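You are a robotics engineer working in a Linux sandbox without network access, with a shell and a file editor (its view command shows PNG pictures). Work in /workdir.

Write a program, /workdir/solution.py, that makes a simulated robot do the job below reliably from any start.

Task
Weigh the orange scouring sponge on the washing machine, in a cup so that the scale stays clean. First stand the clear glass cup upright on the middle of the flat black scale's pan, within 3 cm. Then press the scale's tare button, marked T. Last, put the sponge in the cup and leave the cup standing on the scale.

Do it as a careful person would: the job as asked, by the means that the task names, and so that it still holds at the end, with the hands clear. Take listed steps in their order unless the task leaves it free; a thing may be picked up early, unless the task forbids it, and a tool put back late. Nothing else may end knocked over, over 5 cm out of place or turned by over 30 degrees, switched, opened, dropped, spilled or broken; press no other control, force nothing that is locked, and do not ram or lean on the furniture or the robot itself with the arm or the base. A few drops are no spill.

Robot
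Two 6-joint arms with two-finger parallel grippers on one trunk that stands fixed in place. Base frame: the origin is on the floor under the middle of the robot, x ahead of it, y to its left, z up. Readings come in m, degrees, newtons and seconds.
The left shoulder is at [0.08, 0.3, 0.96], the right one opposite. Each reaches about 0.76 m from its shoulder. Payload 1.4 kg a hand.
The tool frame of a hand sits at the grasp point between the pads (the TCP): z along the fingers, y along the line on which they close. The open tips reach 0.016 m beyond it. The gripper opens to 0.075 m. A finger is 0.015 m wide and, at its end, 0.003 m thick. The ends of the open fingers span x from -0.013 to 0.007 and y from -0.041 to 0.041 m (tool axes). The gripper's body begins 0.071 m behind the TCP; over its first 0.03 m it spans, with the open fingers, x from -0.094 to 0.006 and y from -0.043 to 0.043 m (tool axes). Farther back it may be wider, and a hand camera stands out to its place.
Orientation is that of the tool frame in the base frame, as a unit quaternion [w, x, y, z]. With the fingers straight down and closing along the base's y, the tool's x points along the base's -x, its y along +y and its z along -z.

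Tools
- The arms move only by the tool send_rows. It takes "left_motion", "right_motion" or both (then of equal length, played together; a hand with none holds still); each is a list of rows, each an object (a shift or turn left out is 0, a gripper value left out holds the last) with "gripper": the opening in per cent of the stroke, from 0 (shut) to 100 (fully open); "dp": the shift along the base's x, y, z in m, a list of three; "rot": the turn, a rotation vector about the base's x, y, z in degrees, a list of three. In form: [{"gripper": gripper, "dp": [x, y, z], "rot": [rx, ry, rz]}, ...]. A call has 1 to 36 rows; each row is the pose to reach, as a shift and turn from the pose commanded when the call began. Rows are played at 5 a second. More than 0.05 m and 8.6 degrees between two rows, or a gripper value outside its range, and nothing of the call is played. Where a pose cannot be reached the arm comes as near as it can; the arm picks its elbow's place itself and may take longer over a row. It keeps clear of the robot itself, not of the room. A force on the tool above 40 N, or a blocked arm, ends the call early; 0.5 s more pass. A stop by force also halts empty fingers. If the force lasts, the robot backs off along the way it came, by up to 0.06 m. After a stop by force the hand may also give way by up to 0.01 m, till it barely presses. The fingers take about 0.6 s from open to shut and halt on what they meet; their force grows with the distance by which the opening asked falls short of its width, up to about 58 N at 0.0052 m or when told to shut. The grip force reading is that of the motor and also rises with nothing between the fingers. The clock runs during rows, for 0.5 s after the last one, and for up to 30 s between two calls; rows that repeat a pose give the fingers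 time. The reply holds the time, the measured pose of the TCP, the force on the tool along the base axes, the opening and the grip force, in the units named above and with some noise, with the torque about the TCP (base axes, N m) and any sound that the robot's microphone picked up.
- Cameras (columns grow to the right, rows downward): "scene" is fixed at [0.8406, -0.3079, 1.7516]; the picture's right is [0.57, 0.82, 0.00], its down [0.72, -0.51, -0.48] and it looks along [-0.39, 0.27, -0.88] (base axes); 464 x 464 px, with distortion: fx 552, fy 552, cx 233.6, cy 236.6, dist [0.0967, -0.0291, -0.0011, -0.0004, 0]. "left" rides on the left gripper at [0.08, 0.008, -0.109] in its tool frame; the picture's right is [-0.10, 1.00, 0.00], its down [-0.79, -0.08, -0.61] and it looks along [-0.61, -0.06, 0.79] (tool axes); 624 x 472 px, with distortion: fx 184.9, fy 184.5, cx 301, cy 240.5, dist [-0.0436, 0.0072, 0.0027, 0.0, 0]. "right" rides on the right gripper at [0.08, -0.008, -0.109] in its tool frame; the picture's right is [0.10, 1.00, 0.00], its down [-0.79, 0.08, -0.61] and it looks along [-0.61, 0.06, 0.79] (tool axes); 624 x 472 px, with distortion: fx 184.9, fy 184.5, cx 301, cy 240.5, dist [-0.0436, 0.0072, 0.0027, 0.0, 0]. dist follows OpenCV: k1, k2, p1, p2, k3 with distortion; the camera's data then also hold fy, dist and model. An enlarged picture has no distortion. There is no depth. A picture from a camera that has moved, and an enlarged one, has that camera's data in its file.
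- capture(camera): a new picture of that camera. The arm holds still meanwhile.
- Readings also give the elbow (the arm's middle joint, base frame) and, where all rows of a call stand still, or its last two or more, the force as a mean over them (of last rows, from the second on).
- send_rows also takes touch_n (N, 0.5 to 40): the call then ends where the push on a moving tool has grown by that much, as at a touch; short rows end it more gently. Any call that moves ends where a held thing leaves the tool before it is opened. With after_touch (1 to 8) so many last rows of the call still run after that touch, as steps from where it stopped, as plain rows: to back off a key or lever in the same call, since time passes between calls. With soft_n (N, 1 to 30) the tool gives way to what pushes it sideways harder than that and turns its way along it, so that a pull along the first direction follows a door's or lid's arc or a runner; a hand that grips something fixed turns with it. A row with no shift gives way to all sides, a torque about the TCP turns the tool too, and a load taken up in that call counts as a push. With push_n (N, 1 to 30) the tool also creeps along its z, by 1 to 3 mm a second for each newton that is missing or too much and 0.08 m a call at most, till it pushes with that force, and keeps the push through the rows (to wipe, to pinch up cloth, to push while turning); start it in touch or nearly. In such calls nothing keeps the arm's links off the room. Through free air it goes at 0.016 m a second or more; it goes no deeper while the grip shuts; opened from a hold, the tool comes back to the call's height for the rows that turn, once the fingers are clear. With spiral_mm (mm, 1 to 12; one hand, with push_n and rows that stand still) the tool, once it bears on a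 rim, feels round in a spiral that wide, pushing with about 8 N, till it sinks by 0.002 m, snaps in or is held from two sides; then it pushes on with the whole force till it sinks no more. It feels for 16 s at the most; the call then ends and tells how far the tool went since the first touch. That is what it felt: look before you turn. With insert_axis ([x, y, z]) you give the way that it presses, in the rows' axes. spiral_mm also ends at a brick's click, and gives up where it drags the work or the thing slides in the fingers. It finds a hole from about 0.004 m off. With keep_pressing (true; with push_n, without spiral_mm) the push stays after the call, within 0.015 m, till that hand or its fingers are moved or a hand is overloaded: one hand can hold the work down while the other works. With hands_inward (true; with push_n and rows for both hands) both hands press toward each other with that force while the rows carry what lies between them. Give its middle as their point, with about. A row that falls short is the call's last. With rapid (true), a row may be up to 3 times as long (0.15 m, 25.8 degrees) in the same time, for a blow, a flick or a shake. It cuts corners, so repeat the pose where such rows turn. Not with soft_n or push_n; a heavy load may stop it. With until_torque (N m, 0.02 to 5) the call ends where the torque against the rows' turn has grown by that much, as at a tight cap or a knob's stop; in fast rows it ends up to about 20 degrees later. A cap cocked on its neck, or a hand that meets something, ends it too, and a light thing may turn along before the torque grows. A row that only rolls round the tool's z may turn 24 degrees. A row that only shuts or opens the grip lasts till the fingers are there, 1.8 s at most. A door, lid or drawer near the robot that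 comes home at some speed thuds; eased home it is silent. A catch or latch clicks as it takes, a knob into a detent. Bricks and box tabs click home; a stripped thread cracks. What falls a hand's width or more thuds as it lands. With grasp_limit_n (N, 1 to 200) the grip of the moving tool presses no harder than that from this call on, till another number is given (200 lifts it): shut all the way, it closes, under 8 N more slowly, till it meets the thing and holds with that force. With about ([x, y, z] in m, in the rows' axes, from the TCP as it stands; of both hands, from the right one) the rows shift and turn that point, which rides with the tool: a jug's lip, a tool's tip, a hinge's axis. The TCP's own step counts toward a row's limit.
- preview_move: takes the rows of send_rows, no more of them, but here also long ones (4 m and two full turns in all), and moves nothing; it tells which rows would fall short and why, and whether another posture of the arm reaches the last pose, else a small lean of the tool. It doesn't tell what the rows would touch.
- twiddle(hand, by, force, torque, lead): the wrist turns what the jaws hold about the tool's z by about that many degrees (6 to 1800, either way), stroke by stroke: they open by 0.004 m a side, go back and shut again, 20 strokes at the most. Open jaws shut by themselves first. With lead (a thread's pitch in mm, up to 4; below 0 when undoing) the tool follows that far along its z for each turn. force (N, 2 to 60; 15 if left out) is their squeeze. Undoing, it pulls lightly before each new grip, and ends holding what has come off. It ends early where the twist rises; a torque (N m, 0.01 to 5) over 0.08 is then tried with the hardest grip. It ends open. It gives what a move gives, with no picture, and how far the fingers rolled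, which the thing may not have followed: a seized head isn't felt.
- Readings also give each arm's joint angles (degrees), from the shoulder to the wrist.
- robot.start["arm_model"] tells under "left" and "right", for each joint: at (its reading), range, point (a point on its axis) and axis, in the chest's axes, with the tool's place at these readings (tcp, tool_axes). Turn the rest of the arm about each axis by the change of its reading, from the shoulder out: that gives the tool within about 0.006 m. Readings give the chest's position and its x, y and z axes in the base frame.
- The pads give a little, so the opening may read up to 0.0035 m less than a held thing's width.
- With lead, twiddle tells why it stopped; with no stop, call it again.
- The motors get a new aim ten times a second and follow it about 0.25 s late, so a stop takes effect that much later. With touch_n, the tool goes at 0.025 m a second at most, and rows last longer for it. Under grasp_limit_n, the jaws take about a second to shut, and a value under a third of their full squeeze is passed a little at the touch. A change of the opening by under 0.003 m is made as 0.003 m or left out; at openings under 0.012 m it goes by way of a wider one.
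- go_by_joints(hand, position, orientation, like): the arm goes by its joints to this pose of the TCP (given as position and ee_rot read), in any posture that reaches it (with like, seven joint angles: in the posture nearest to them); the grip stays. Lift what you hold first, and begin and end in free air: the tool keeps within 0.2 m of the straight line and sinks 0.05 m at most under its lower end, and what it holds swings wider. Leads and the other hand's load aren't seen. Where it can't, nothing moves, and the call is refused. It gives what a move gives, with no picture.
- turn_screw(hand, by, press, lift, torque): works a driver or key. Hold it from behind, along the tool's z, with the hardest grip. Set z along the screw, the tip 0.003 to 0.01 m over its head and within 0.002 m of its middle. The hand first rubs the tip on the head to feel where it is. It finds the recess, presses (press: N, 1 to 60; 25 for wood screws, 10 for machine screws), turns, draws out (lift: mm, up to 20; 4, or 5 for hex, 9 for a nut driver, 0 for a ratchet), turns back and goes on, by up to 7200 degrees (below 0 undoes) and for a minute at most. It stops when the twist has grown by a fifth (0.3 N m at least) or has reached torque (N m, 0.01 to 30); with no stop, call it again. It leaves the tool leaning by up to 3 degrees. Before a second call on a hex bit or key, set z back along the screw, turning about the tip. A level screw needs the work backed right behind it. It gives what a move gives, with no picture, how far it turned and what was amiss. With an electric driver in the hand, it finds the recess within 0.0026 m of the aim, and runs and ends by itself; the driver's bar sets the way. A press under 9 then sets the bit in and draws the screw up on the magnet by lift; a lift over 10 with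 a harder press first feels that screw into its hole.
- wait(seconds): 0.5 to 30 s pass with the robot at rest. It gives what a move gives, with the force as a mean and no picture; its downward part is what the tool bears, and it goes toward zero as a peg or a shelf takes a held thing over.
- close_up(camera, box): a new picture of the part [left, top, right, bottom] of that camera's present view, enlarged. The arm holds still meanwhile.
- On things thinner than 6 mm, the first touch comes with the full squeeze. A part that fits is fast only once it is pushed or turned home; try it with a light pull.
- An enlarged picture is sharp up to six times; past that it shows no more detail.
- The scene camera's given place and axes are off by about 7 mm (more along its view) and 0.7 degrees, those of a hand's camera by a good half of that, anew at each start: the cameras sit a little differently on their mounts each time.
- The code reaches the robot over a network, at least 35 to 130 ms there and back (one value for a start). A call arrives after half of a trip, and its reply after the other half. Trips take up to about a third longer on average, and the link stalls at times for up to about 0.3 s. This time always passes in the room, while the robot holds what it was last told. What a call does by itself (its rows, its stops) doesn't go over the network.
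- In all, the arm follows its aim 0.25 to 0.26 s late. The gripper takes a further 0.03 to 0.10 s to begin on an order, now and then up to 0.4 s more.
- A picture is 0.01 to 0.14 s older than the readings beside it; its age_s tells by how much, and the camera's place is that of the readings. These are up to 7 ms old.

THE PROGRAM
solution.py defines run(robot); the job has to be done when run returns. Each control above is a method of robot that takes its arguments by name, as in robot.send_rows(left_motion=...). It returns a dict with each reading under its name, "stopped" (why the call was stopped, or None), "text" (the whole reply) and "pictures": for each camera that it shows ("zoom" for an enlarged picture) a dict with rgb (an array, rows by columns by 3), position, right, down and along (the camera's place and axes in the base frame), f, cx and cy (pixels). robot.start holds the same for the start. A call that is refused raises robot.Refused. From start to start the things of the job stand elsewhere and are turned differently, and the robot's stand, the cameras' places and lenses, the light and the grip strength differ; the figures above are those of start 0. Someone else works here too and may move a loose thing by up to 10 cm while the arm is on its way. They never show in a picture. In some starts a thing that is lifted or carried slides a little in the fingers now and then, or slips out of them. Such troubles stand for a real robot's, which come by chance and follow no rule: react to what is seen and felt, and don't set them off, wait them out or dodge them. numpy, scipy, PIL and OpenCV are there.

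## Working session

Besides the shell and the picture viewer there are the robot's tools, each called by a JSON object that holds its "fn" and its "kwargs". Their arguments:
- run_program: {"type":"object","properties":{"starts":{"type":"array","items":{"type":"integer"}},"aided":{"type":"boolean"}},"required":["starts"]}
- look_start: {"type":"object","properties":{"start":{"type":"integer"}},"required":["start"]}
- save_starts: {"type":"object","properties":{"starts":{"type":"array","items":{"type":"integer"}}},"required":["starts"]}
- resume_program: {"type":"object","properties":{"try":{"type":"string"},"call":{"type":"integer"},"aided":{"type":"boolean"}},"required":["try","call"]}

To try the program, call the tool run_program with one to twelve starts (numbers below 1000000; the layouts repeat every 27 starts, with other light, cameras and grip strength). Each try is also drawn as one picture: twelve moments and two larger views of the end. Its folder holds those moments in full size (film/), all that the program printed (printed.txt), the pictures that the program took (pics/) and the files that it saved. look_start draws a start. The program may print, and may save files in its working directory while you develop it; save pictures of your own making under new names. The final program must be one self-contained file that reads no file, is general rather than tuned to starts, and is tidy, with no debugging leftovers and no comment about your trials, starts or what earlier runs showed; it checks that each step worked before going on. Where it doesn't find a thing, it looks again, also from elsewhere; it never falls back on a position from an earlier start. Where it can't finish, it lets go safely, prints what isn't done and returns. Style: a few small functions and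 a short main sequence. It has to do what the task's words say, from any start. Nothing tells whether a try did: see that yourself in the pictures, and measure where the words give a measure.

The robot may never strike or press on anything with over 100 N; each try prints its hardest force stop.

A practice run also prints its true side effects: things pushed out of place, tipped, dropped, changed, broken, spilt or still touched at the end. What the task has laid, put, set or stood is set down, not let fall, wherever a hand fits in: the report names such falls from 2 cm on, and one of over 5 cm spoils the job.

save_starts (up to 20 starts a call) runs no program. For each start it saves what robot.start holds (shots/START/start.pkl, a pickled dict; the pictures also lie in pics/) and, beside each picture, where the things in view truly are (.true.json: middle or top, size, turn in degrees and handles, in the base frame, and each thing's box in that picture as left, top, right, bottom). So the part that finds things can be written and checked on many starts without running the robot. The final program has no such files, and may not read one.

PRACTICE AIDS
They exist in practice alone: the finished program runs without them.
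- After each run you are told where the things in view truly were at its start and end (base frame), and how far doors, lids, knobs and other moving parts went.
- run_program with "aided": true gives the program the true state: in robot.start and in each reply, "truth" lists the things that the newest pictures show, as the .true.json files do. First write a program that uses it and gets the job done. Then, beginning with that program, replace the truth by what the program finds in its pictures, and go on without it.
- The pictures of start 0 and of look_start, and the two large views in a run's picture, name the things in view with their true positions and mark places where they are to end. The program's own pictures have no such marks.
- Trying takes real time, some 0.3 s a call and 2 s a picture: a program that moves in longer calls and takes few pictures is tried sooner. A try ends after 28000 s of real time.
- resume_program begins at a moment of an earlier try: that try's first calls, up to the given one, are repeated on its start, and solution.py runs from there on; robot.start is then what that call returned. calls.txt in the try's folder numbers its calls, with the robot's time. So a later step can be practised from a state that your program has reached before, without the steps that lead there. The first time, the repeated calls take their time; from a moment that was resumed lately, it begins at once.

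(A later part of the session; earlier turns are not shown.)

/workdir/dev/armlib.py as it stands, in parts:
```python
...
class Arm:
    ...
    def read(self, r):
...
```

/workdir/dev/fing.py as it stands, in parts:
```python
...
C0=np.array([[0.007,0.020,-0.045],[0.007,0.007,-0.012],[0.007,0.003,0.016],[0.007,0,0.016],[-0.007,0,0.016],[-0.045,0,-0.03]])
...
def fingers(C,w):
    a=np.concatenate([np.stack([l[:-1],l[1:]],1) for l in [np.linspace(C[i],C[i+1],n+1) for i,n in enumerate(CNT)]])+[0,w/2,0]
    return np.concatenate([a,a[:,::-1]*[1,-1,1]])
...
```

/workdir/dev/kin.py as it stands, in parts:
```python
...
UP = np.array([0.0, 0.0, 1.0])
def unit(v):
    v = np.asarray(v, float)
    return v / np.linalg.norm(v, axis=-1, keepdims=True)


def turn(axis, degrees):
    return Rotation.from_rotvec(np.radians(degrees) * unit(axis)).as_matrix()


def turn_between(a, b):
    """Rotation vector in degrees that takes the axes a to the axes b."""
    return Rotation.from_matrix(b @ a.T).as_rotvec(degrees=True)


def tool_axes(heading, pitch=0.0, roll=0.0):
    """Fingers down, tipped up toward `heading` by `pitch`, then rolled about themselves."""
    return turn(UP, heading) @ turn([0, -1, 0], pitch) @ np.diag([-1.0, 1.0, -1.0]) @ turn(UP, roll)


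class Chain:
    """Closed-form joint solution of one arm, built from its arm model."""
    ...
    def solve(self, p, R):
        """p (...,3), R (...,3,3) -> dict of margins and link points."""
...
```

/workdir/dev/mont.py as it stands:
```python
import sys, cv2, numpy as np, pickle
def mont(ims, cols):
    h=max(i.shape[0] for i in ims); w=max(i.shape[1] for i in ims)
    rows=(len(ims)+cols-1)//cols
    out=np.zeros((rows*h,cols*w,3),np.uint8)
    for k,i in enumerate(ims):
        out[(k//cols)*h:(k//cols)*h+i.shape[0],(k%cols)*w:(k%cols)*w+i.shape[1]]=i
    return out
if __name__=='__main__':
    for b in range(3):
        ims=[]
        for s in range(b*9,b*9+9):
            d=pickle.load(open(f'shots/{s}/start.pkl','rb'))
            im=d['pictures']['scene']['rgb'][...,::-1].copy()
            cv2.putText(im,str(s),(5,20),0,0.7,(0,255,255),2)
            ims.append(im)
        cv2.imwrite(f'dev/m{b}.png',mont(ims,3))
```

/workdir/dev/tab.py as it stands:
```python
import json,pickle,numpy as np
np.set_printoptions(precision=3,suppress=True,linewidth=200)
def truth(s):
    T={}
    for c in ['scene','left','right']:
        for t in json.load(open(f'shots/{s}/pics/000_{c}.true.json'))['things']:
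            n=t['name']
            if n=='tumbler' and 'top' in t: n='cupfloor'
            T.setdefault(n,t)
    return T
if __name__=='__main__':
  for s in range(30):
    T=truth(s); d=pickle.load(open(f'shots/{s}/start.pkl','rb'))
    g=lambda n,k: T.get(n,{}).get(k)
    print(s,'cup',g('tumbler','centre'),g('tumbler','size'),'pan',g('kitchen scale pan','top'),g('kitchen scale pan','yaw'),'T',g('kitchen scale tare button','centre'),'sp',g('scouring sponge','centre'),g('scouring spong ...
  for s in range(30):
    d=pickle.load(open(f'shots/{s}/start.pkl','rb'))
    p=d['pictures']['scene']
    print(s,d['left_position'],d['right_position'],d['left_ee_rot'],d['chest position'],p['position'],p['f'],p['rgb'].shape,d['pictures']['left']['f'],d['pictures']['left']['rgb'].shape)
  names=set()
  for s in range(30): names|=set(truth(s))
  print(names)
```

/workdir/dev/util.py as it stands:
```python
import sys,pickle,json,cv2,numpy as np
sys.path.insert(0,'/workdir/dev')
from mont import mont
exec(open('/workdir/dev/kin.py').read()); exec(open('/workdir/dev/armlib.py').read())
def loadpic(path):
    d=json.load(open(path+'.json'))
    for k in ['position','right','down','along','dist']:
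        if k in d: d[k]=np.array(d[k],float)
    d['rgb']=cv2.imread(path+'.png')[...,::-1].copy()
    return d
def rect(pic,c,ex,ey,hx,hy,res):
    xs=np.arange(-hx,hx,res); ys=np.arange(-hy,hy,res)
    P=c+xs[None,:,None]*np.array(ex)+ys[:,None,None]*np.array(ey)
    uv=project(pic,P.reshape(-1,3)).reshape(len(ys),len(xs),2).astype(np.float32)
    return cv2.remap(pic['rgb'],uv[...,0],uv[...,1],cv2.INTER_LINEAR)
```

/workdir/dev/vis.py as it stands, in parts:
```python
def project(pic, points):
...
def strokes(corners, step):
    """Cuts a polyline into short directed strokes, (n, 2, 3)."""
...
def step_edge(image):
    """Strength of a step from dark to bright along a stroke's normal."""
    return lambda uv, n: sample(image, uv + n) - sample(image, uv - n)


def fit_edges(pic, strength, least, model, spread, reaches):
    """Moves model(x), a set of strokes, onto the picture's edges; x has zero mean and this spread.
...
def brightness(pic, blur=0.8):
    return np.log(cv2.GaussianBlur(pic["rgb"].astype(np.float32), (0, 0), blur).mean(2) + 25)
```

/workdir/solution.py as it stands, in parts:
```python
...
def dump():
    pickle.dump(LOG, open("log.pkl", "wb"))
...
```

View /workdir/dev/m.png

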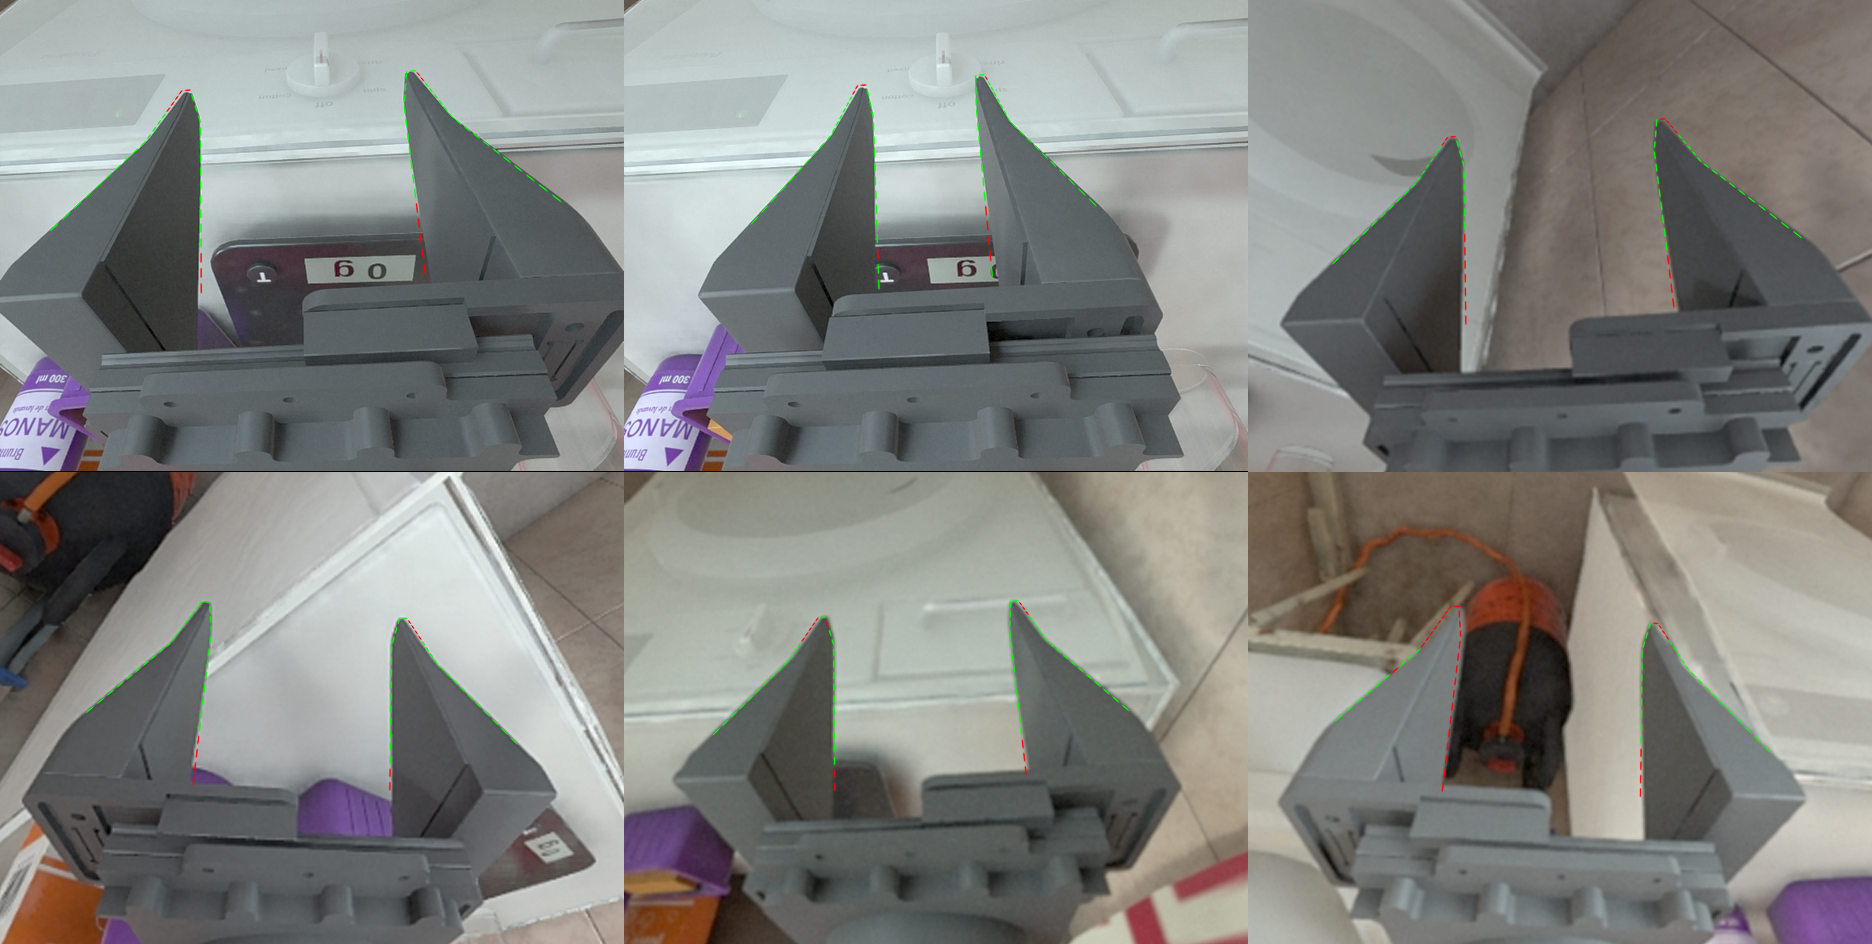

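```bash
cd /workdir; cat > dev/fing2.py <<'E'
__name__='x'
exec(open('/workdir/dev/fing.py').read())
C=C0.copy()
allp=Z+data
X=np.zeros((len(allp),6))
SP=np.array([0.003]*3+[0.005]*3)
def mv(F,x,pic): return (F-pic['position'])@Rotation.from_rotvec(x[3:]).as_matrix().T+pic['position']+x[:3]
for it in range(5):
    H=np.zeros((18,18)); b=np.zeros(18); Q=[]
    for i,(pic,w) in enumerate(allp):
        F=fingers(C,w); st=step_edge(brightness(pic))
        x,ok=fit_edges(pic,st,0.08,lambda x:mv(F,x,pic),SP,[0.008,0.005,0.003,0.002,0.001]); X[i]=x; Q.append(np.nanmean(ok))
        if Q[-1]<0.65: continue
        lines=mv(F,x,pic); ends=project(pic,lines); mid=project(pic,lines.mean(1)); n=unit((ends[:,1]-ends[:,0])[:,::-1]*[-1,1])
        s=np.linspace(-4,4,33)[None]; g=np.nan_to_num(st(mid[:,None]+s[...,None]*n[:,None],n[:,None])); k=g.argmax(1); r_=np.arange(len(g))
        W=np.maximum(g-0.6*g[r_,k,None],0)+1e-12; e=mid+n*((W*s).sum(1)/W.sum(1))[:,None]; f=g[r_,k]>0.1
        res=lambda C,x: np.sum((project(pic,mv(fingers(C,w),x,pic).mean(1))-e)*n,1)/0.4
        r=res(C,x); wt=f/(1+(r/2)**2)*(8 if i<2 else 1)
        Jc=np.stack([res(C+1e-5*d.reshape(6,3),x)-r for d in np.eye(18)],1)/1e-5
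        Jx=np.stack([res(C,x+1e-5*d)-r for d in np.eye(6)],1)/1e-5
        A=Jx.T@(wt[:,None]*Jx)+np.diag(1/SP**2); B=Jc.T@(wt[:,None]*Jx); gx=Jx.T@(wt*r)+x/SP**2
        H+=Jc.T@(wt[:,None]*Jc)-B@np.linalg.solve(A,B.T); b+=Jc.T@(wt*r)-B@np.linalg.solve(A,gx)
    pr=np.full((6,3),0.004); pr[0,2]=pr[5,2]=1e-5; pr[:4,0]=0.0008; pr[2:5,2]=0.001; pr[3:5,1]=0.0004; pr=pr.ravel()
    C=C-np.linalg.solve(H+np.diag(1/pr**2),b+(C-C0).ravel()/pr**2).reshape(6,3)
    g=np.array(Q)>0.65
    print(it,np.median(Q),g.sum(),X[g].mean(0)*1000,X[g].std(0)*1000)
print(np.round(C,4).tolist()); print(np.round(Q,2)); print(X[:2]*1000)
E
python3 dev/fing2.py
```

```text
[ 0.0801  0.0079 -0.1088] [0.0004 0.0003 0.0003]
0 0.7205882352941176 56 [ 1.8443 -0.3582 -2.6122  1.2508 -8.3913 -0.2879] [3.7834 2.4411 3.5716 3.3816 1.4494 2.0159]
1 0.9558823529411765 76 [ 0.1189 -0.1099 -0.5722  0.7856 -0.5703  0.2052] [3.5112 2.4782 3.9186 3.5754 2.521  2.5446]
2 0.9558823529411765 76 [ 0.0681 -0.0978 -0.6479  0.8502 -0.4204  0.3052] [3.5369 2.4836 3.9525 3.614  2.4737 2.5394]
3 0.9411764705882353 76 [ 0.0378 -0.0929 -0.668   0.8931 -0.3372  0.335 ] [3.5443 2.481  3.9649 3.6141 2.4598 2.5168]
4 0.9558823529411765 76 [ 0.0845 -0.0928 -0.6772  0.9284 -0.331   0.3045] [3.5389 2.4768 3.9657 3.6534 2.4488 2.5322]
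[[0.0077, 0.0201, -0.045], [0.0073, 0.0069, -0.013], [0.0069, 0.0024, 0.0147], [0.006, 0.0001, 0.0153], [-0.0054, -0.0004, 0.0129], [-0.0409, 0.0009, -0.03]]
[0.96 0.93 1.   1.   0.99 0.6  0.96 0.66 0.93 0.68 0.96 0.78 1.   0.99 0.93 0.84 0.96 0.68 0.97 0.72 1.   1.   0.88 0.56 0.96 0.71 0.96 0.71 0.46 0.91 1.   0.69 0.87 0.74 0.35 0.76 1.   1.   0.99
 0.99 0.99 0.84 1.   0.99 1.   0.93 1.   0.99 0.94 0.84 1.   0.99 1.   0.99 0.99 0.99 1.   0.99 0.99 0.69 0.97 0.68 0.96 0.69 0.96 0.72 1.   0.97 0.93 0.84 0.96 0.76 0.94 0.51 1.   1.   0.93 0.59
 0.91 0.66 0.93 0.71]
[[ 4.4576 -0.7727 -3.5     1.5773  3.162  -2.7928]
 [ 5.322  -0.9409 -4.2519 -0.3112  1.6988 -3.2768]]
```

```bash
cd /workdir
cat > dev/core.py <<'E'

TOP = 0.85
SCALE_SIZE, SCALE_HEIGHT = np.array([0.22, 0.17]), 0.018
DISPLAY, DISPLAY_SIZE = np.array([-0.086, 0.0]), np.array([0.024, 0.061])
PAN, TARE = np.array([0.018, 0.0, 0.0]), np.array([-0.086, -0.055, 0.003])
FINGER = np.array([[0.0077, 0.0201, -0.045], [0.0073, 0.0069, -0.013], [0.0069, 0.0024, 0.0147],
                   [0.006, 0.0001, 0.0153], [-0.0054, -0.0004, 0.0129], [-0.0409, 0.0009, -0.03]])


def rounded_box(size, radius):
    """Closed outline in the plane z = 0, counter-clockwise."""
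    corners = []
    for k, sign in enumerate([(1, 1), (-1, 1), (-1, -1), (1, -1)]):
        for a in np.radians(90 * k + np.linspace(0, 90, 5 if radius else 1)):
            corners.append([*(sign * (size / 2 - radius) + radius * np.array([np.cos(a), np.sin(a)])), 0])
    return np.array(corners + corners[:1])


def scale_strokes(pose, eye):
    """The scale's outline and display as seen from eye, dark on the same side of every stroke."""
    p, R = pose
    plate = strokes(rounded_box(SCALE_SIZE, 0.02)[::-1], 0.006) @ R.T + p
    outward = np.cross(UP, plate[:, 1] - plate[:, 0])
    plate[..., 2] -= np.where(np.sum(outward * (eye - plate[:, 0]), 1) > 0, 0.004, 0.0005)[:, None]
    display = strokes(rounded_box(DISPLAY_SIZE, 0) + [*DISPLAY, 0], 0.004) @ R.T + p
    return np.concatenate([plate, display])[:, ::-1]


def shifted(points, x, about):
    """Points turned by the rotation vector x[3:] about a place, then shifted by x[:3]."""
    return (points - about) @ Rotation.from_rotvec(x[3:]).as_matrix().T + about + x[:3]


class Hand:
    """One arm. Its pose p, R is the reading, corrected by what its camera has seen."""

    def __init__(self, robot, side):
        self.robot, self.side = robot, side
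        self.chain = Chain(robot.start["arm_model"][side], np.array(robot.start["chest position"]))
        self.shift, self.tilt, self.mount = np.zeros(3), np.eye(3), np.zeros(3)
        self.read(robot.start)
        self.lens = reframe(robot.start["pictures"][side], self.R.T, -self.R.T @ self.p)

    p = property(lambda self: self.read_p + self.shift)
    R = property(lambda self: self.tilt @ self.read_R)

    def read(self, reply):
        get = lambda name: reply[f"{self.side}_{name}"]
        self.read_p, self.read_R = np.array(get("position")), Rotation.from_quat(np.roll(get("ee_rot"), -1)).as_matrix()
        self.width, self.force = get("gripper_width"), np.array(get("wrist_force"))
        self.last = reply
        return reply["stopped"]

    def send(self, rows, **options):
        r = self.read(self.robot.send_rows(**{self.side + "_motion": rows}, **options))
        if r: print("  stopped:", r)
        return r

    def move(self, p, R=None, width=None, step=0.03, hold=2, **options):
        dp, rot = p - self.p, turn_between(self.R, self.R if R is None else R)
        n = int(np.clip(np.ceil(max(np.linalg.norm(dp) / step, np.linalg.norm(rot) / 6)), 1, 36 - hold))
        rows = [dict(dp=(dp * i / n).tolist(), rot=(rot * i / n).tolist()) for i in [*range(1, n + 1)] + [n] * hold]
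        if width is not None:
            for row in rows:
                row["gripper"] = 100 * min(1, width / 0.075)
        return self.send(rows, **options)

    def jaws(self, width, rows=2, **options):
        return self.send([dict(gripper=100 * min(1, width / 0.075))] * rows, **options)

    def view(self):
        return reframe(self.lens, self.R, self.p + self.R @ self.mount)

    def look(self, points=None):
        """A picture with the camera's corrected place; enlarged to these points if any are given."""
        pic = take(self.robot, self.side, self.view(), points)
        axes = lambda c: np.c_[c["right"], c["down"], c["along"]]
        self.read_R = Rotation.from_matrix(axes(pic) @ np.linalg.inv(axes(self.lens))).as_matrix()
        self.read_p = pic["position"] - self.read_R @ self.lens["position"]
        return {**pic, **{k: self.view()[k] for k in ("position", "right", "down", "along")}}

    def finger_strokes(self):
        one = strokes(FINGER, 0.003) + [0, self.width / 2, 0]
        return np.concatenate([one, one[:, ::-1] * [1, -1, 1]]) @ self.R.T + self.p

    def measure_mount(self):
        """Finds how the camera sits on the hand from where it sees the fingers."""
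        pic = self.look(self.finger_strokes())
        lines = self.finger_strokes()
        x, hit = fit_edges(pic, step_edge(brightness(pic)), 0.06, lambda x: lines + x, [0.004] * 3, [0.01, 0.006, 0.003, 0.0015, 0.001])
        print("mount", x * 1000, np.nanmean(hit))
        if np.nanmean(hit) > 0.7:
            self.mount = self.mount - self.R.T @ x
        return np.nanmean(hit) > 0.7

    def locate(self, scale, pic=None):
        """Corrects the hand's pose by the scale's outline in its picture."""
        pic = pic or self.look()
        lines = scale_strokes(scale, pic["position"])
        x, hit = fit_edges(pic, step_edge(brightness(pic)), 0.12, lambda x: shifted(lines, x, self.p),
                           [0.01] * 3 + [0.03] * 3, [0.025, 0.02, 0.012, 0.008, 0.004, 0.002, 0.001])
        good = np.nansum(hit) > 0.4 * len(hit)
        print("locate", x[:3] * 1000, np.degrees(x[3:]), np.nansum(hit), len(hit), good)
        if good:
            back = Rotation.from_rotvec(-x[3:]).as_matrix()
            self.shift, self.tilt = self.shift - back @ x[:3], back @ self.tilt
        return good


def reframe(pic, R, p):
    """The picture with its camera turned by R and then shifted by p."""
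    return {**pic, "position": R @ pic["position"] + p, **{k: R @ pic[k] for k in ("right", "down", "along")}}


def take(robot, camera, view, points=None):
    if points is None:
        return robot.capture(camera=camera)["pictures"][camera]
    size = np.array(view["rgb"].shape[1::-1])
    uv = np.clip(project(view, np.reshape(points, (-1, 3))), 0, size)
    half = size / 2 * np.clip(max(1.15 * np.ptp(uv, axis=0) / size), 1 / 6, 1)
    middle = np.clip((uv.min(0) + uv.max(0)) / 2, half, size - half)
    return robot.close_up(camera=camera, box=[int(v) for v in (*(middle - half), *(middle + half))])["pictures"]["zoom"]
E
cat > dev/dbg.py <<'E'

import pickle
np.set_printoptions(precision=4, suppress=True, linewidth=200)
LOG = []
def things(truth):
    T = {}
    for t in truth:
        if t["name"] == "tumbler" and "top" in t: continue
        T[t["name"]] = t
    return T
def cube(c, h): return np.array(c) + h * np.array([[i, j, k] for i in (-1, 1) for j in (-1, 1) for k in (-1, 1)])
def snap(h, tag, c=None, half=0.06, scene=True, hand=True):
    robot = h.robot
    c = h.p if c is None else c
    pics = []
    if hand: pics.append(h.look(cube(c, half * 0.7)))
    if scene: pics.append(take(robot, "scene", robot.start["pictures"]["scene"], cube(c, half * 0.7)))
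    T = things(robot.wait(seconds=0.5)["truth"])
    for pic in pics: LOG.append(dict(tag=tag, pic=pic, p=h.p, R=h.R, width=h.width, truth=T))
    cup, sp, bk = T.get("tumbler", {}), T.get("scouring sponge", {}), T.get("soap basket", {})
    print(tag, "p", h.p, "w", h.width, "g", h.last[h.side + "_grasp_force"], "F", h.force, "| cup", cup.get("centre"), cup.get("tilt"), "| sp", sp.get("centre"), sp.get("top_z"), "| bk", bk.get("centre"), bk.get("yaw"))
    pickle.dump(LOG, open("log.pkl", "wb"))
    return T
def ik(h, p, R):
    o = h.chain.solve(np.array(p) - h.shift, h.tilt.T @ R)
    return {k: round(float(o[k]), 3) for k in ("slack", "flex", "swing", "roll")}
def mv(h, p, R=None, n=1, **kw):
    p = np.array(p, float); R = h.R if R is None else R
    o = ik(h, p, R)
    if o["slack"] < 0 or o["flex"] > 99 or abs(o["roll"]) > 116: print("!! IK", o)
    for i in range(n):
        s = h.move(p, R, **kw)
        if s: break
    return s
def heading(h, p): return np.degrees(np.arctan2(p[1] - h.chain.base[1], p[0] - h.chain.base[0]))
def begin(robot, side=None):
    T = things(robot.start["truth"])
    sc = T["kitchen scale"]; scale = (np.r_[sc["centre"][:2], 0.868], turn(UP, sc["yaw"] + 90))
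    h = Hand(robot, side or ("left" if sc["centre"][1] > 0 else "right"))
    hd = heading(h, scale[0]); out = turn(UP, hd)[:, 0]
    mv(h, h.p + [0, 0, 0.12], tool_axes(0, 15))
    mv(h, scale[0] - 0.07 * out + [0, 0, 0.17], tool_axes(hd, 25))
    h.measure_mount(); h.locate(scale); h.locate(scale)
    return h, scale, T
E
cat > dev/mk.sh <<'E'
#!/bin/bash
(echo "import cv2"; echo "from scipy import ndimage"; cat dev/kin.py dev/vis.py dev/core.py dev/dbg.py "$@") > solution.py
E
cat > dev/show.py <<'E'
import sys,pickle,cv2,numpy as np
sys.path.insert(0,'/workdir/dev')
from mont import mont
L=pickle.load(open(f'runs/{sys.argv[1]}/log.pkl','rb'))
idx=eval(sys.argv[2]) if len(sys.argv)>2 else range(len(L))
ims=[]
for i in idx:
    if i>=len(L): continue
    l=L[i]; im=(255*(l['pic']['rgb'][...,::-1]/255.)**0.75).astype(np.uint8)
    h,w=im.shape[:2]; im=cv2.resize(im[:,(w-h)//2:(w-h)//2+h],(330,330),interpolation=cv2.INTER_AREA)
    cv2.putText(im,f"{i} {l['tag']}",(4,16),0,0.55,(0,255,255),1); ims.append(im)
cv2.imwrite('dev/m.png',mont(ims,int(sys.argv[3]) if len(sys.argv)>3 else 4))
E
cat > dev/e3.py <<'E'
def run(robot):
    h, scale, T = begin(robot)
    sp = np.array(T["scouring sponge"]["centre"]); cup = np.array(T["tumbler"]["centre"])
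    hd = T["soap basket"]["yaw"] + 90
    R = tool_axes(hd, 30)
    g = sp + [0, 0, 0.008]
    mv(h, g + [0, 0, 0.09] - 0.03 * R[:, 2], R); h.locate(scale)
    mv(h, g + [0, 0, 0.05], R, n=2); h.locate(scale); mv(h, g + [0, 0, 0.04], R)
    snap(h, "above", sp)
    mv(h, g, R, step=0.008); snap(h, "down", sp)
    h.jaws(0.055, 3); snap(h, "w55", sp)
    h.jaws(0.045, 3); snap(h, "w45", sp)
    mv(h, g + [0, 0, 0.13], R, step=0.015); snap(h, "lift")
    R2 = tool_axes(heading(h, cup), 30)
    mv(h, [cup[0], cup[1], 1.0], R2, n=2); T = snap(h, "over")
    off = np.array(T["scouring sponge"]["centre"]) - h.p; print("off", off)
    mv(h, np.r_[cup[:2] - off[:2], 0.985], R2, n=2); T = snap(h, "over2")
    for i in range(4):
        h.send([dict(dp=[0, 0, -0.005 * k]) for k in (1, 2, 3)]); snap(h, f"in{i}", cup + [0, 0, 0.04])
    h.jaws(0.066, 3); snap(h, "open", cup + [0, 0, 0.04])
    mv(h, h.p + [0, 0, 0.08], step=0.01); snap(h, "up", cup + [0, 0, 0.04])
E
dev/mk.sh dev/e3.py
```

```text
(no output)
```

{"fn": "run_program", "kwargs": {"starts": [8], "aided": true}}

```text
start 8: the program ran to its end; ended at 55 s after 64 calls; force stops 0; side effects: tumbler is still touched; old sponge is still touched; tumbler does not stay where it was left; picture: runs/006_start8/film.png
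truly, at the start (base frame, m): tumbler middle [0.532, 0.481, 0.896], turned 93.0 degrees; kitchen scale pan top [0.528, 0.32, 0.868], turned -90.0 degrees; kitchen scale tare button middle [0.424, 0.265, 0.869], slid to -0.0 (shut 0.0, open 0.002); scouring sponge middle [0.534, 0.173, 0.884]; washing machine programme dial middle [0.349, 0.305, 0.768], turned to 0.0 degrees (shut 0.0, open 300.0); kitchen scale middle [0.51, 0.32, 0.859], turned -90.0 degrees; detergent drawer middle [0.407, 0.503, 0.767], slid to -0.0 (shut 0.0, open 0.13); soap basket middle [0.535, 0.172, 0.88], turned -78.0 degrees; washing machine start button middle [0.353, 0.055, 0.776], slid to -0.0 (shut 0.0, open 0.004); hand soap bottle middle [0.58, 0.072, 0.922], turned -90.0 degrees; hand soap pump middle [0.58, 0.054, 1.025], slid to -0.0 (shut 0.0, open 0.013); washing powder box middle [0.667, 0.078, 0.956], turned -90.0 degrees; washing machine door middle [0.346, 0.304, 0.455], turned to -0.0 degrees (shut 0.0, open 92.0)
truly, at the end (base frame, m): tumbler middle [0.52, 0.475, 0.953], turned 93.0 degrees; kitchen scale pan top [0.528, 0.32, 0.868], turned -90.0 degrees; kitchen scale tare button middle [0.424, 0.265, 0.869], slid to -0.0 (shut 0.0, open 0.002); scouring sponge middle [0.523, 0.477, 0.961]; tumbler top [0.518, 0.475, 0.919], turned 93.0 degrees; kitchen scale middle [0.51, 0.32, 0.859], turned -90.0 degrees; detergent drawer middle [0.407, 0.503, 0.767], slid to -0.0 (shut 0.0, open 0.13); soap basket middle [0.549, 0.173, 0.88], turned -79.0 degrees; washing machine programme dial middle [0.349, 0.305, 0.768], turned to 0.0 degrees (shut 0.0, open 300.0); washing machine start button middle [0.353, 0.055, 0.776], slid to -0.0 (shut 0.0, open 0.004); hand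 soap bottle middle [0.58, 0.072, 0.922], turned -90.0 degrees; hand soap pump middle [0.58, 0.054, 1.025], slid to -0.0 (shut 0.0, open 0.013); washing powder box middle [0.667, 0.078, 0.956], turned -90.0 degrees; rag box middle [0.815, 0.165, 0.951], turned -90.0 degrees
truly, parts that move: kitchen scale tare button slides from 0 (shut) to 2 (open) mm: -0 at the start, -0 to -0 on the way, -0 at the end; washing machine programme dial turns from 0 (shut) to 300 (open) degrees: 0 at the start, 0 to 0 on the way, 0 at the end; detergent drawer slides from 0 (shut) to 130 (open) mm: -0 at the start, -0 to -0 on the way, -0 at the end; washing machine start button slides from 0 (shut) to 4 (open) mm: -0 at the start, -0 to -0 on the way, -0 at the end; hand soap pump slides from 0 (shut) to 13 (open) mm: -0 at the start, -0 to -0 on the way, -0 at the end; washing machine door turns from 0 (shut) to 92 (open) degrees: -0 at the start, -0 to -0 on the way, -0 at the end
88  0.2459 -0.0185] [-0.0683 -0.0004  0.0073] 157.0 162 True
locate [-0.6516 -1.58    1.9538] [-0.0655  0.0269 -0.0646] 92.0 162 True
locate [-0.4305  0.053  -0.2347] [ 0.1419 -0.1407  0.0726] 77.0 162 True
above p [0.5343 0.1736 0.9319] w 0.0751 g 0.0 F [ 0.2 -0.3  2.3] | cup [0.532, 0.481, 0.896] 0 | sp [0.534, 0.173, 0.884] 0.914 | bk [0.535, 0.172, 0.88] -78.0
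down p [0.5452 0.1705 0.9088] w 0.0742 g 0.1 F [ 3.7 -1.2  8.3] | cup [0.532, 0.481, 0.896] 0 | sp [0.544, 0.175, 0.884] 0.914 | bk [0.545, 0.174, 0.88] -79.0
  stopped: stopped in row 2 (left hand): the held thing left the tool; the commanded pose is now the measured one
w55 p [0.5507 0.1701 0.9088] w 0.0543 g 4.5 F [ 0.6 -0.3  0.5] | cup [0.532, 0.481, 0.896] 0 | sp [0.549, 0.173, 0.884] 0.914 | bk [0.549, 0.173, 0.88] -79.0
  stopped: stopped in row 2 (left hand): the held thing left the tool; the commanded pose is now the measured one
w45 p [0.5509 0.17   0.909 ] w 0.0448 g 5.9 F [1.2 0.1 1.8] | cup [0.532, 0.481, 0.896] 0 | sp [0.55, 0.173, 0.884] 0.914 | bk [0.549, 0.173, 0.88] -79.0
lift p [0.5334 0.1743 1.025 ] w 0.0448 g 5.6 F [-6.3  2.6 -3. ] | cup [0.532, 0.481, 0.896] 0 | sp [0.531, 0.177, 0.997] 1.029 | bk [0.549, 0.173, 0.88] -79.0
over p [0.5309 0.4806 0.9997] w 0.0448 g 5.6 F [-4.5 -0.2 -1.7] | cup [0.532, 0.481, 0.896] 0 | sp [0.528, 0.484, 0.971] 1.004 | bk [0.549, 0.173, 0.88] -79.0
off [-0.0029  0.0034 -0.0287]
over2 p [0.5349 0.4754 0.9777] w 0.0448 g 5.5 F [-2.9 -0.7 -0.4] | cup [0.532, 0.481, 0.896] 0 | sp [0.532, 0.48, 0.95] 0.982 | bk [0.549, 0.173, 0.88] -79.0
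in0 p [0.5361 0.476  0.9663] w 0.0448 g 5.5 F [8.  2.9 4.8] | cup [0.532, 0.481, 0.896] 0 | sp [0.533, 0.48, 0.938] 0.97 | bk [0.549, 0.173, 0.88] -79.0
in1 p [0.5367 0.4766 0.9523] w 0.0448 g 5.7 F [9.  2.3 4.7] | cup [0.532, 0.481, 0.896] 0 | sp [0.533, 0.481, 0.925] 0.957 | bk [0.549, 0.173, 0.88] -79.0
in2 p [0.5374 0.4765 0.9381] w 0.0448 g 5.4 F [5.4 1.6 3.2] | cup [0.532, 0.481, 0.896] 0 | sp [0.533, 0.481, 0.911] 0.943 | bk [0.549, 0.173, 0.88] -79.0
in3 p [0.5413 0.4782 0.9304] w 0.0446 g 4.5 F [5.7 2.  5.5] | cup [0.533, 0.48, 0.896] 0 | sp [0.536, 0.482, 0.904] 0.936 | bk [0.549, 0.173, 0.88] -79.0
open p [0.5416 0.4783 0.9306] w 0.0454 g 0.0 F [5.  2.3 4.6] | cup [0.533, 0.48, 0.896] 0 | sp [0.536, 0.482, 0.905] 0.936 | bk [0.549, 0.173, 0.88] -79.0
up p [0.5288 0.4743 0.9884] w 0.0456 g 0.1 F [-7.  -3.3 -5.5] | cup [0.52, 0.475, 0.953] 3 | sp [0.523, 0.477, 0.961] 0.993 | bk [0.549, 0.173, 0.88] -79.0
```

```bash
cd /workdir; head -3 runs/006_start8/printed.txt; python3 dev/show.py 006_start8 "[0,1,2,3,6,7,8,9,12,13,16,17,20,21,22,23]"
```

```text
mount [-4.6776  1.8385 -2.3481] 0.5111111111111111
locate [-2.3599  3.7168 -7.7424] [0.7058 1.5171 0.4469] 157.0 162 True
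locate [ 0.0288  0.2459 -0.0185] [-0.0683 -0.0004  0.0073] 157.0 162 True
```

View /workdir/dev/m.png

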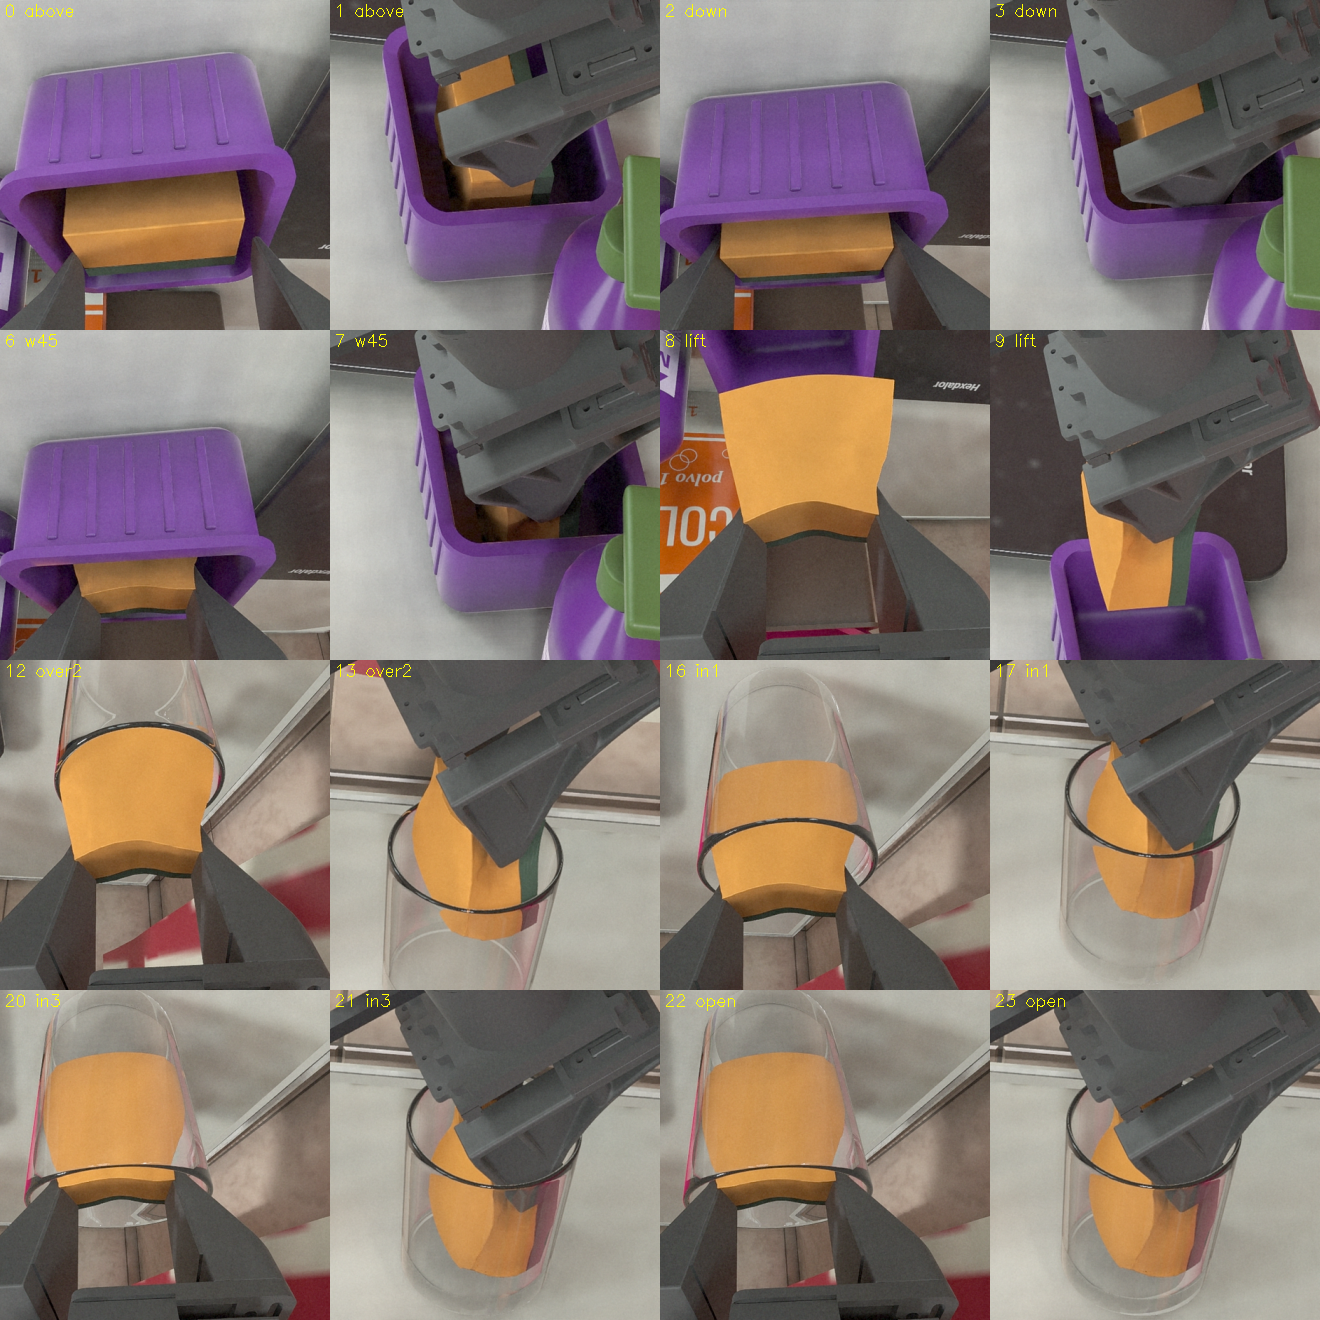

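```bash
cd /workdir
python3 - <<'E'
import cv2,numpy as np,sys
sys.path.insert(0,'dev')
from mont import mont
import glob
f=sorted(glob.glob('runs/006_start8/pics/*.png'))[3:5]; print(f)
cv2.imwrite('dev/m.png',mont([cv2.imread(x) for x in f],2))
E
```

```text
['runs/006_start8/pics/003_zoom.png', 'runs/006_start8/pics/004_left.png']
```

View /workdir/dev/m.png

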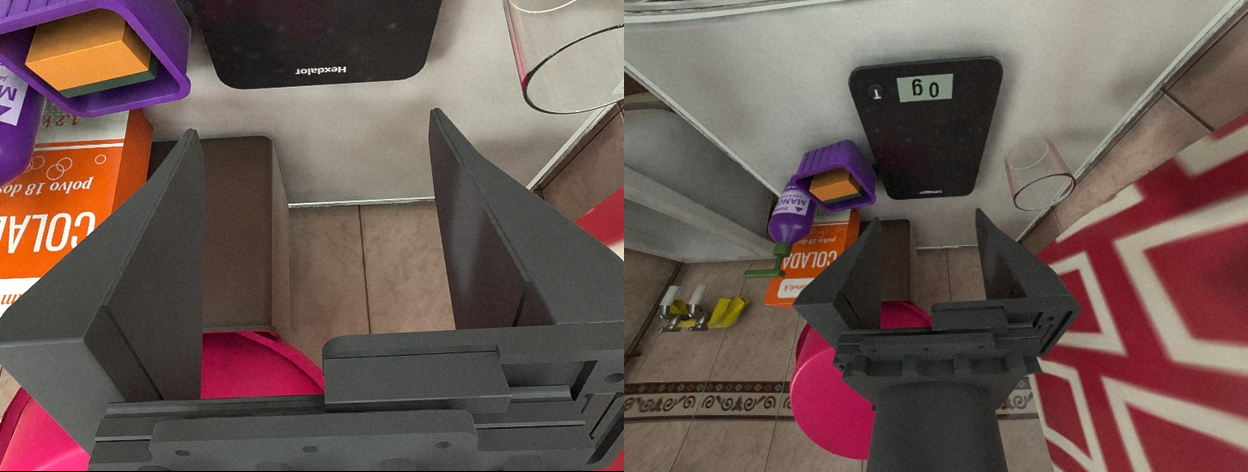

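```bash
cd /workdir; cat >> dev/vis.py <<'E'


def colour_edge(pic):
    """Strength of any change of colour across a stroke."""
    planes = np.log(cv2.GaussianBlur(pic["rgb"].astype(np.float32), (0, 0), 0.8) + 25).transpose(2, 0, 1)
    return lambda uv, n: np.sqrt(sum(step_edge(plane)(uv, n) ** 2 for plane in planes) / 3)
E
sed -i 's/fit_edges(pic, step_edge(brightness(pic)), 0.06, lambda x: lines + x/fit_edges(pic, colour_edge(pic), 0.06, lambda x: lines + x/' dev/core.py
cat > dev/env.py <<'E'
import sys,pickle,json,cv2,numpy as np,glob,time
from scipy import ndimage
sys.path.insert(0,'/workdir/dev')
from mont import mont
from tab import truth
for f in ['kin','vis','core','dbg']: exec(open(f'/workdir/dev/{f}.py').read())
def loadpic(path):
    d=json.load(open(path+'.json'))
    for k in ['position','right','down','along','dist']:
        if k in d: d[k]=np.array(d[k],float)
    d['rgb']=cv2.imread(path+'.png')[...,::-1].copy()
    return d
def shot(s): return pickle.load(open(f'/workdir/shots/{s}/start.pkl','rb'))
def draw(pic,lines,ok=None,sc=1,im=None):
    if im is None: im=cv2.resize((255*(pic['rgb'][...,::-1]/255.)**0.75).astype(np.uint8),None,fx=sc,fy=sc,interpolation=cv2.INTER_CUBIC)
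    if ok is None: ok=np.ones(len(lines))
    for e,o in zip(np.clip((project(pic,lines)+0.5)*sc-0.5,-3000,3000),ok): cv2.line(im,tuple(np.round(e[0]*16).astype(int)),tuple(np.round((e[0]*0.5+e[1]*0.5)*16).astype(int)),(0,255,0) if o==1 else (0,0,255),1,cv2.LINE_AA,4)
    return im
E
python3 - <<'E'
exec(open('dev/env.py').read())
class Rb: pass
for s in range(40):
    out=[]
    for side in ['left','right']:
        r=Rb(); r.start=shot(s); h=Hand(r,side); pic=r.start['pictures'][side]; lines=h.finger_strokes()
        res=[fit_edges(pic,st,0.06,lambda x:lines+x,[0.004]*3,[0.01,0.006,0.003,0.0015,0.001]) for st in (step_edge(brightness(pic)),colour_edge(pic))]
        out.append('%.2f %.2f d=%.1f |x|=%.1f'%(np.nanmean(res[0][1]),np.nanmean(res[1][1]),np.linalg.norm(res[0][0]-res[1][0])*1000,np.linalg.norm(res[1][0])*1000))
    if s<20: print(s,out)
E
cat > dev/e4.py <<'E'
def close_to(h, w, rows=3):
    for i in range(3):
        if not h.jaws(w, rows): break
def run(robot):
    hl = Hand(robot, "left"); 
    h, scale, T = begin(robot)
    sp = np.array(T["scouring sponge"]["centre"]); cup = np.array(T["tumbler"]["centre"])
    hd = T["soap basket"]["yaw"] + 90
    k = int(abs(cup[0]) * 1000)
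    pitch, offs = {532: (30, [0, 0.005]), 499: (55, [0.005, 0]), 505: (40, [0, -0.009]), 522: (30, [-0.009, 0])}[k]
    R = tool_axes(hd, pitch)
    tip = R @ [0.004, 0, 0.015]
    g = np.r_[sp[:2], 0.900] - tip + (0.004 + pitch * 0.0001) * turn(UP, hd)[:, 0]
    mv(h, g + [0, 0, 0.09] - 0.03 * R[:, 2], R); h.locate(scale)
    mv(h, g + [0, 0, 0.05], R, n=2, width=0.073); h.locate(scale); mv(h, g + [0, 0, 0.025], R, n=2)
    snap(h, "above", sp)
    mv(h, g, R, step=0.008); snap(h, "down", sp)
    close_to(h, 0.05); snap(h, "w50", sp)
    mv(h, g + [0, 0, 0.13], R, step=0.015); snap(h, "lift")
    R2 = tool_axes(heading(h, cup), pitch)
    mv(h, [cup[0], cup[1], 1.03], R2, n=2); T = snap(h, "over")
    off = np.array(T["scouring sponge"]["centre"]) - h.p; print("off", off)
    tg = cup[:2] - off[:2] + offs
    mv(h, np.r_[tg, 0.985 - off[2]], R2, n=2); T = snap(h, "over2")
    z = 0.945 - tip[2]
    mv(h, np.r_[tg, (z + h.p[2]) / 2], R2, step=0.005); snap(h, "in0", cup + [0, 0, 0.04])
    mv(h, np.r_[tg, z], R2, step=0.005); snap(h, "in1", cup + [0, 0, 0.04])
    h.jaws(0.075, 4); snap(h, "open", cup + [0, 0, 0.04])
    mv(h, h.p + [0, 0, 0.05], step=0.01); T = snap(h, "up", cup + [0, 0, 0.04])
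    h.jaws(0.01, 4); cup = np.array(T["tumbler"]["centre"])
    mv(h, np.r_[cup[:2], 0.965] - tip, R2, n=2)
    mv(h, np.r_[cup[:2], 0.922] - tip, R2, step=0.005); snap(h, "poke", cup + [0, 0, 0.04])
    mv(h, h.p + [0, 0, 0.08], step=0.01); T = snap(h, "end", cup + [0, 0, 0.04])
E
dev/mk.sh dev/e4.py
```

```text
0 ['1.00 1.00 d=0.0 |x|=5.8', '0.99 1.00 d=0.0 |x|=3.7']
1 ['0.98 1.00 d=0.0 |x|=8.0', '0.60 0.83 d=3.2 |x|=6.7']
2 ['0.96 0.98 d=0.0 |x|=6.6', '0.63 0.93 d=0.1 |x|=3.7']
3 ['0.93 0.99 d=0.1 |x|=2.4', '0.67 0.76 d=0.3 |x|=3.6']
4 ['0.93 0.97 d=0.0 |x|=4.5', '0.78 0.96 d=0.1 |x|=5.7']
5 ['0.99 0.99 d=0.0 |x|=10.7', '0.98 1.00 d=0.0 |x|=1.7']
6 ['0.91 0.97 d=0.0 |x|=2.6', '0.82 0.92 d=0.5 |x|=7.6']
7 ['0.91 0.96 d=0.1 |x|=9.2', '0.66 0.88 d=2.0 |x|=7.7']
8 ['0.94 0.96 d=0.0 |x|=5.4', '0.66 0.96 d=8.4 |x|=2.8']
9 ['1.00 1.00 d=0.0 |x|=2.0', '1.00 1.00 d=0.0 |x|=3.3']
10 ['0.88 0.92 d=0.0 |x|=10.7', '0.57 0.99 d=0.4 |x|=2.4']
11 ['0.93 1.00 d=0.1 |x|=9.3', '0.68 0.76 d=3.5 |x|=7.1']
12 ['0.93 0.99 d=0.1 |x|=6.6', '0.69 0.83 d=0.9 |x|=3.3']
13 ['0.43 0.77 d=1.9 |x|=1.1', '0.91 0.90 d=0.2 |x|=4.8']
14 ['1.00 1.00 d=0.0 |x|=2.8', '0.69 0.81 d=0.1 |x|=6.2']
15 ['0.86 0.96 d=0.2 |x|=5.7', '0.71 0.90 d=0.4 |x|=7.4']
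16 ['0.30 0.91 d=0.4 |x|=3.4', '0.76 0.89 d=0.9 |x|=0.8']
17 ['1.00 1.00 d=0.0 |x|=4.1', '1.00 1.00 d=0.0 |x|=6.7']
18 ['0.94 0.94 d=0.0 |x|=4.8', '0.98 1.00 d=0.0 |x|=7.5']
19 ['0.98 0.99 d=0.0 |x|=3.0', '0.82 0.88 d=0.4 |x|=7.5']
```

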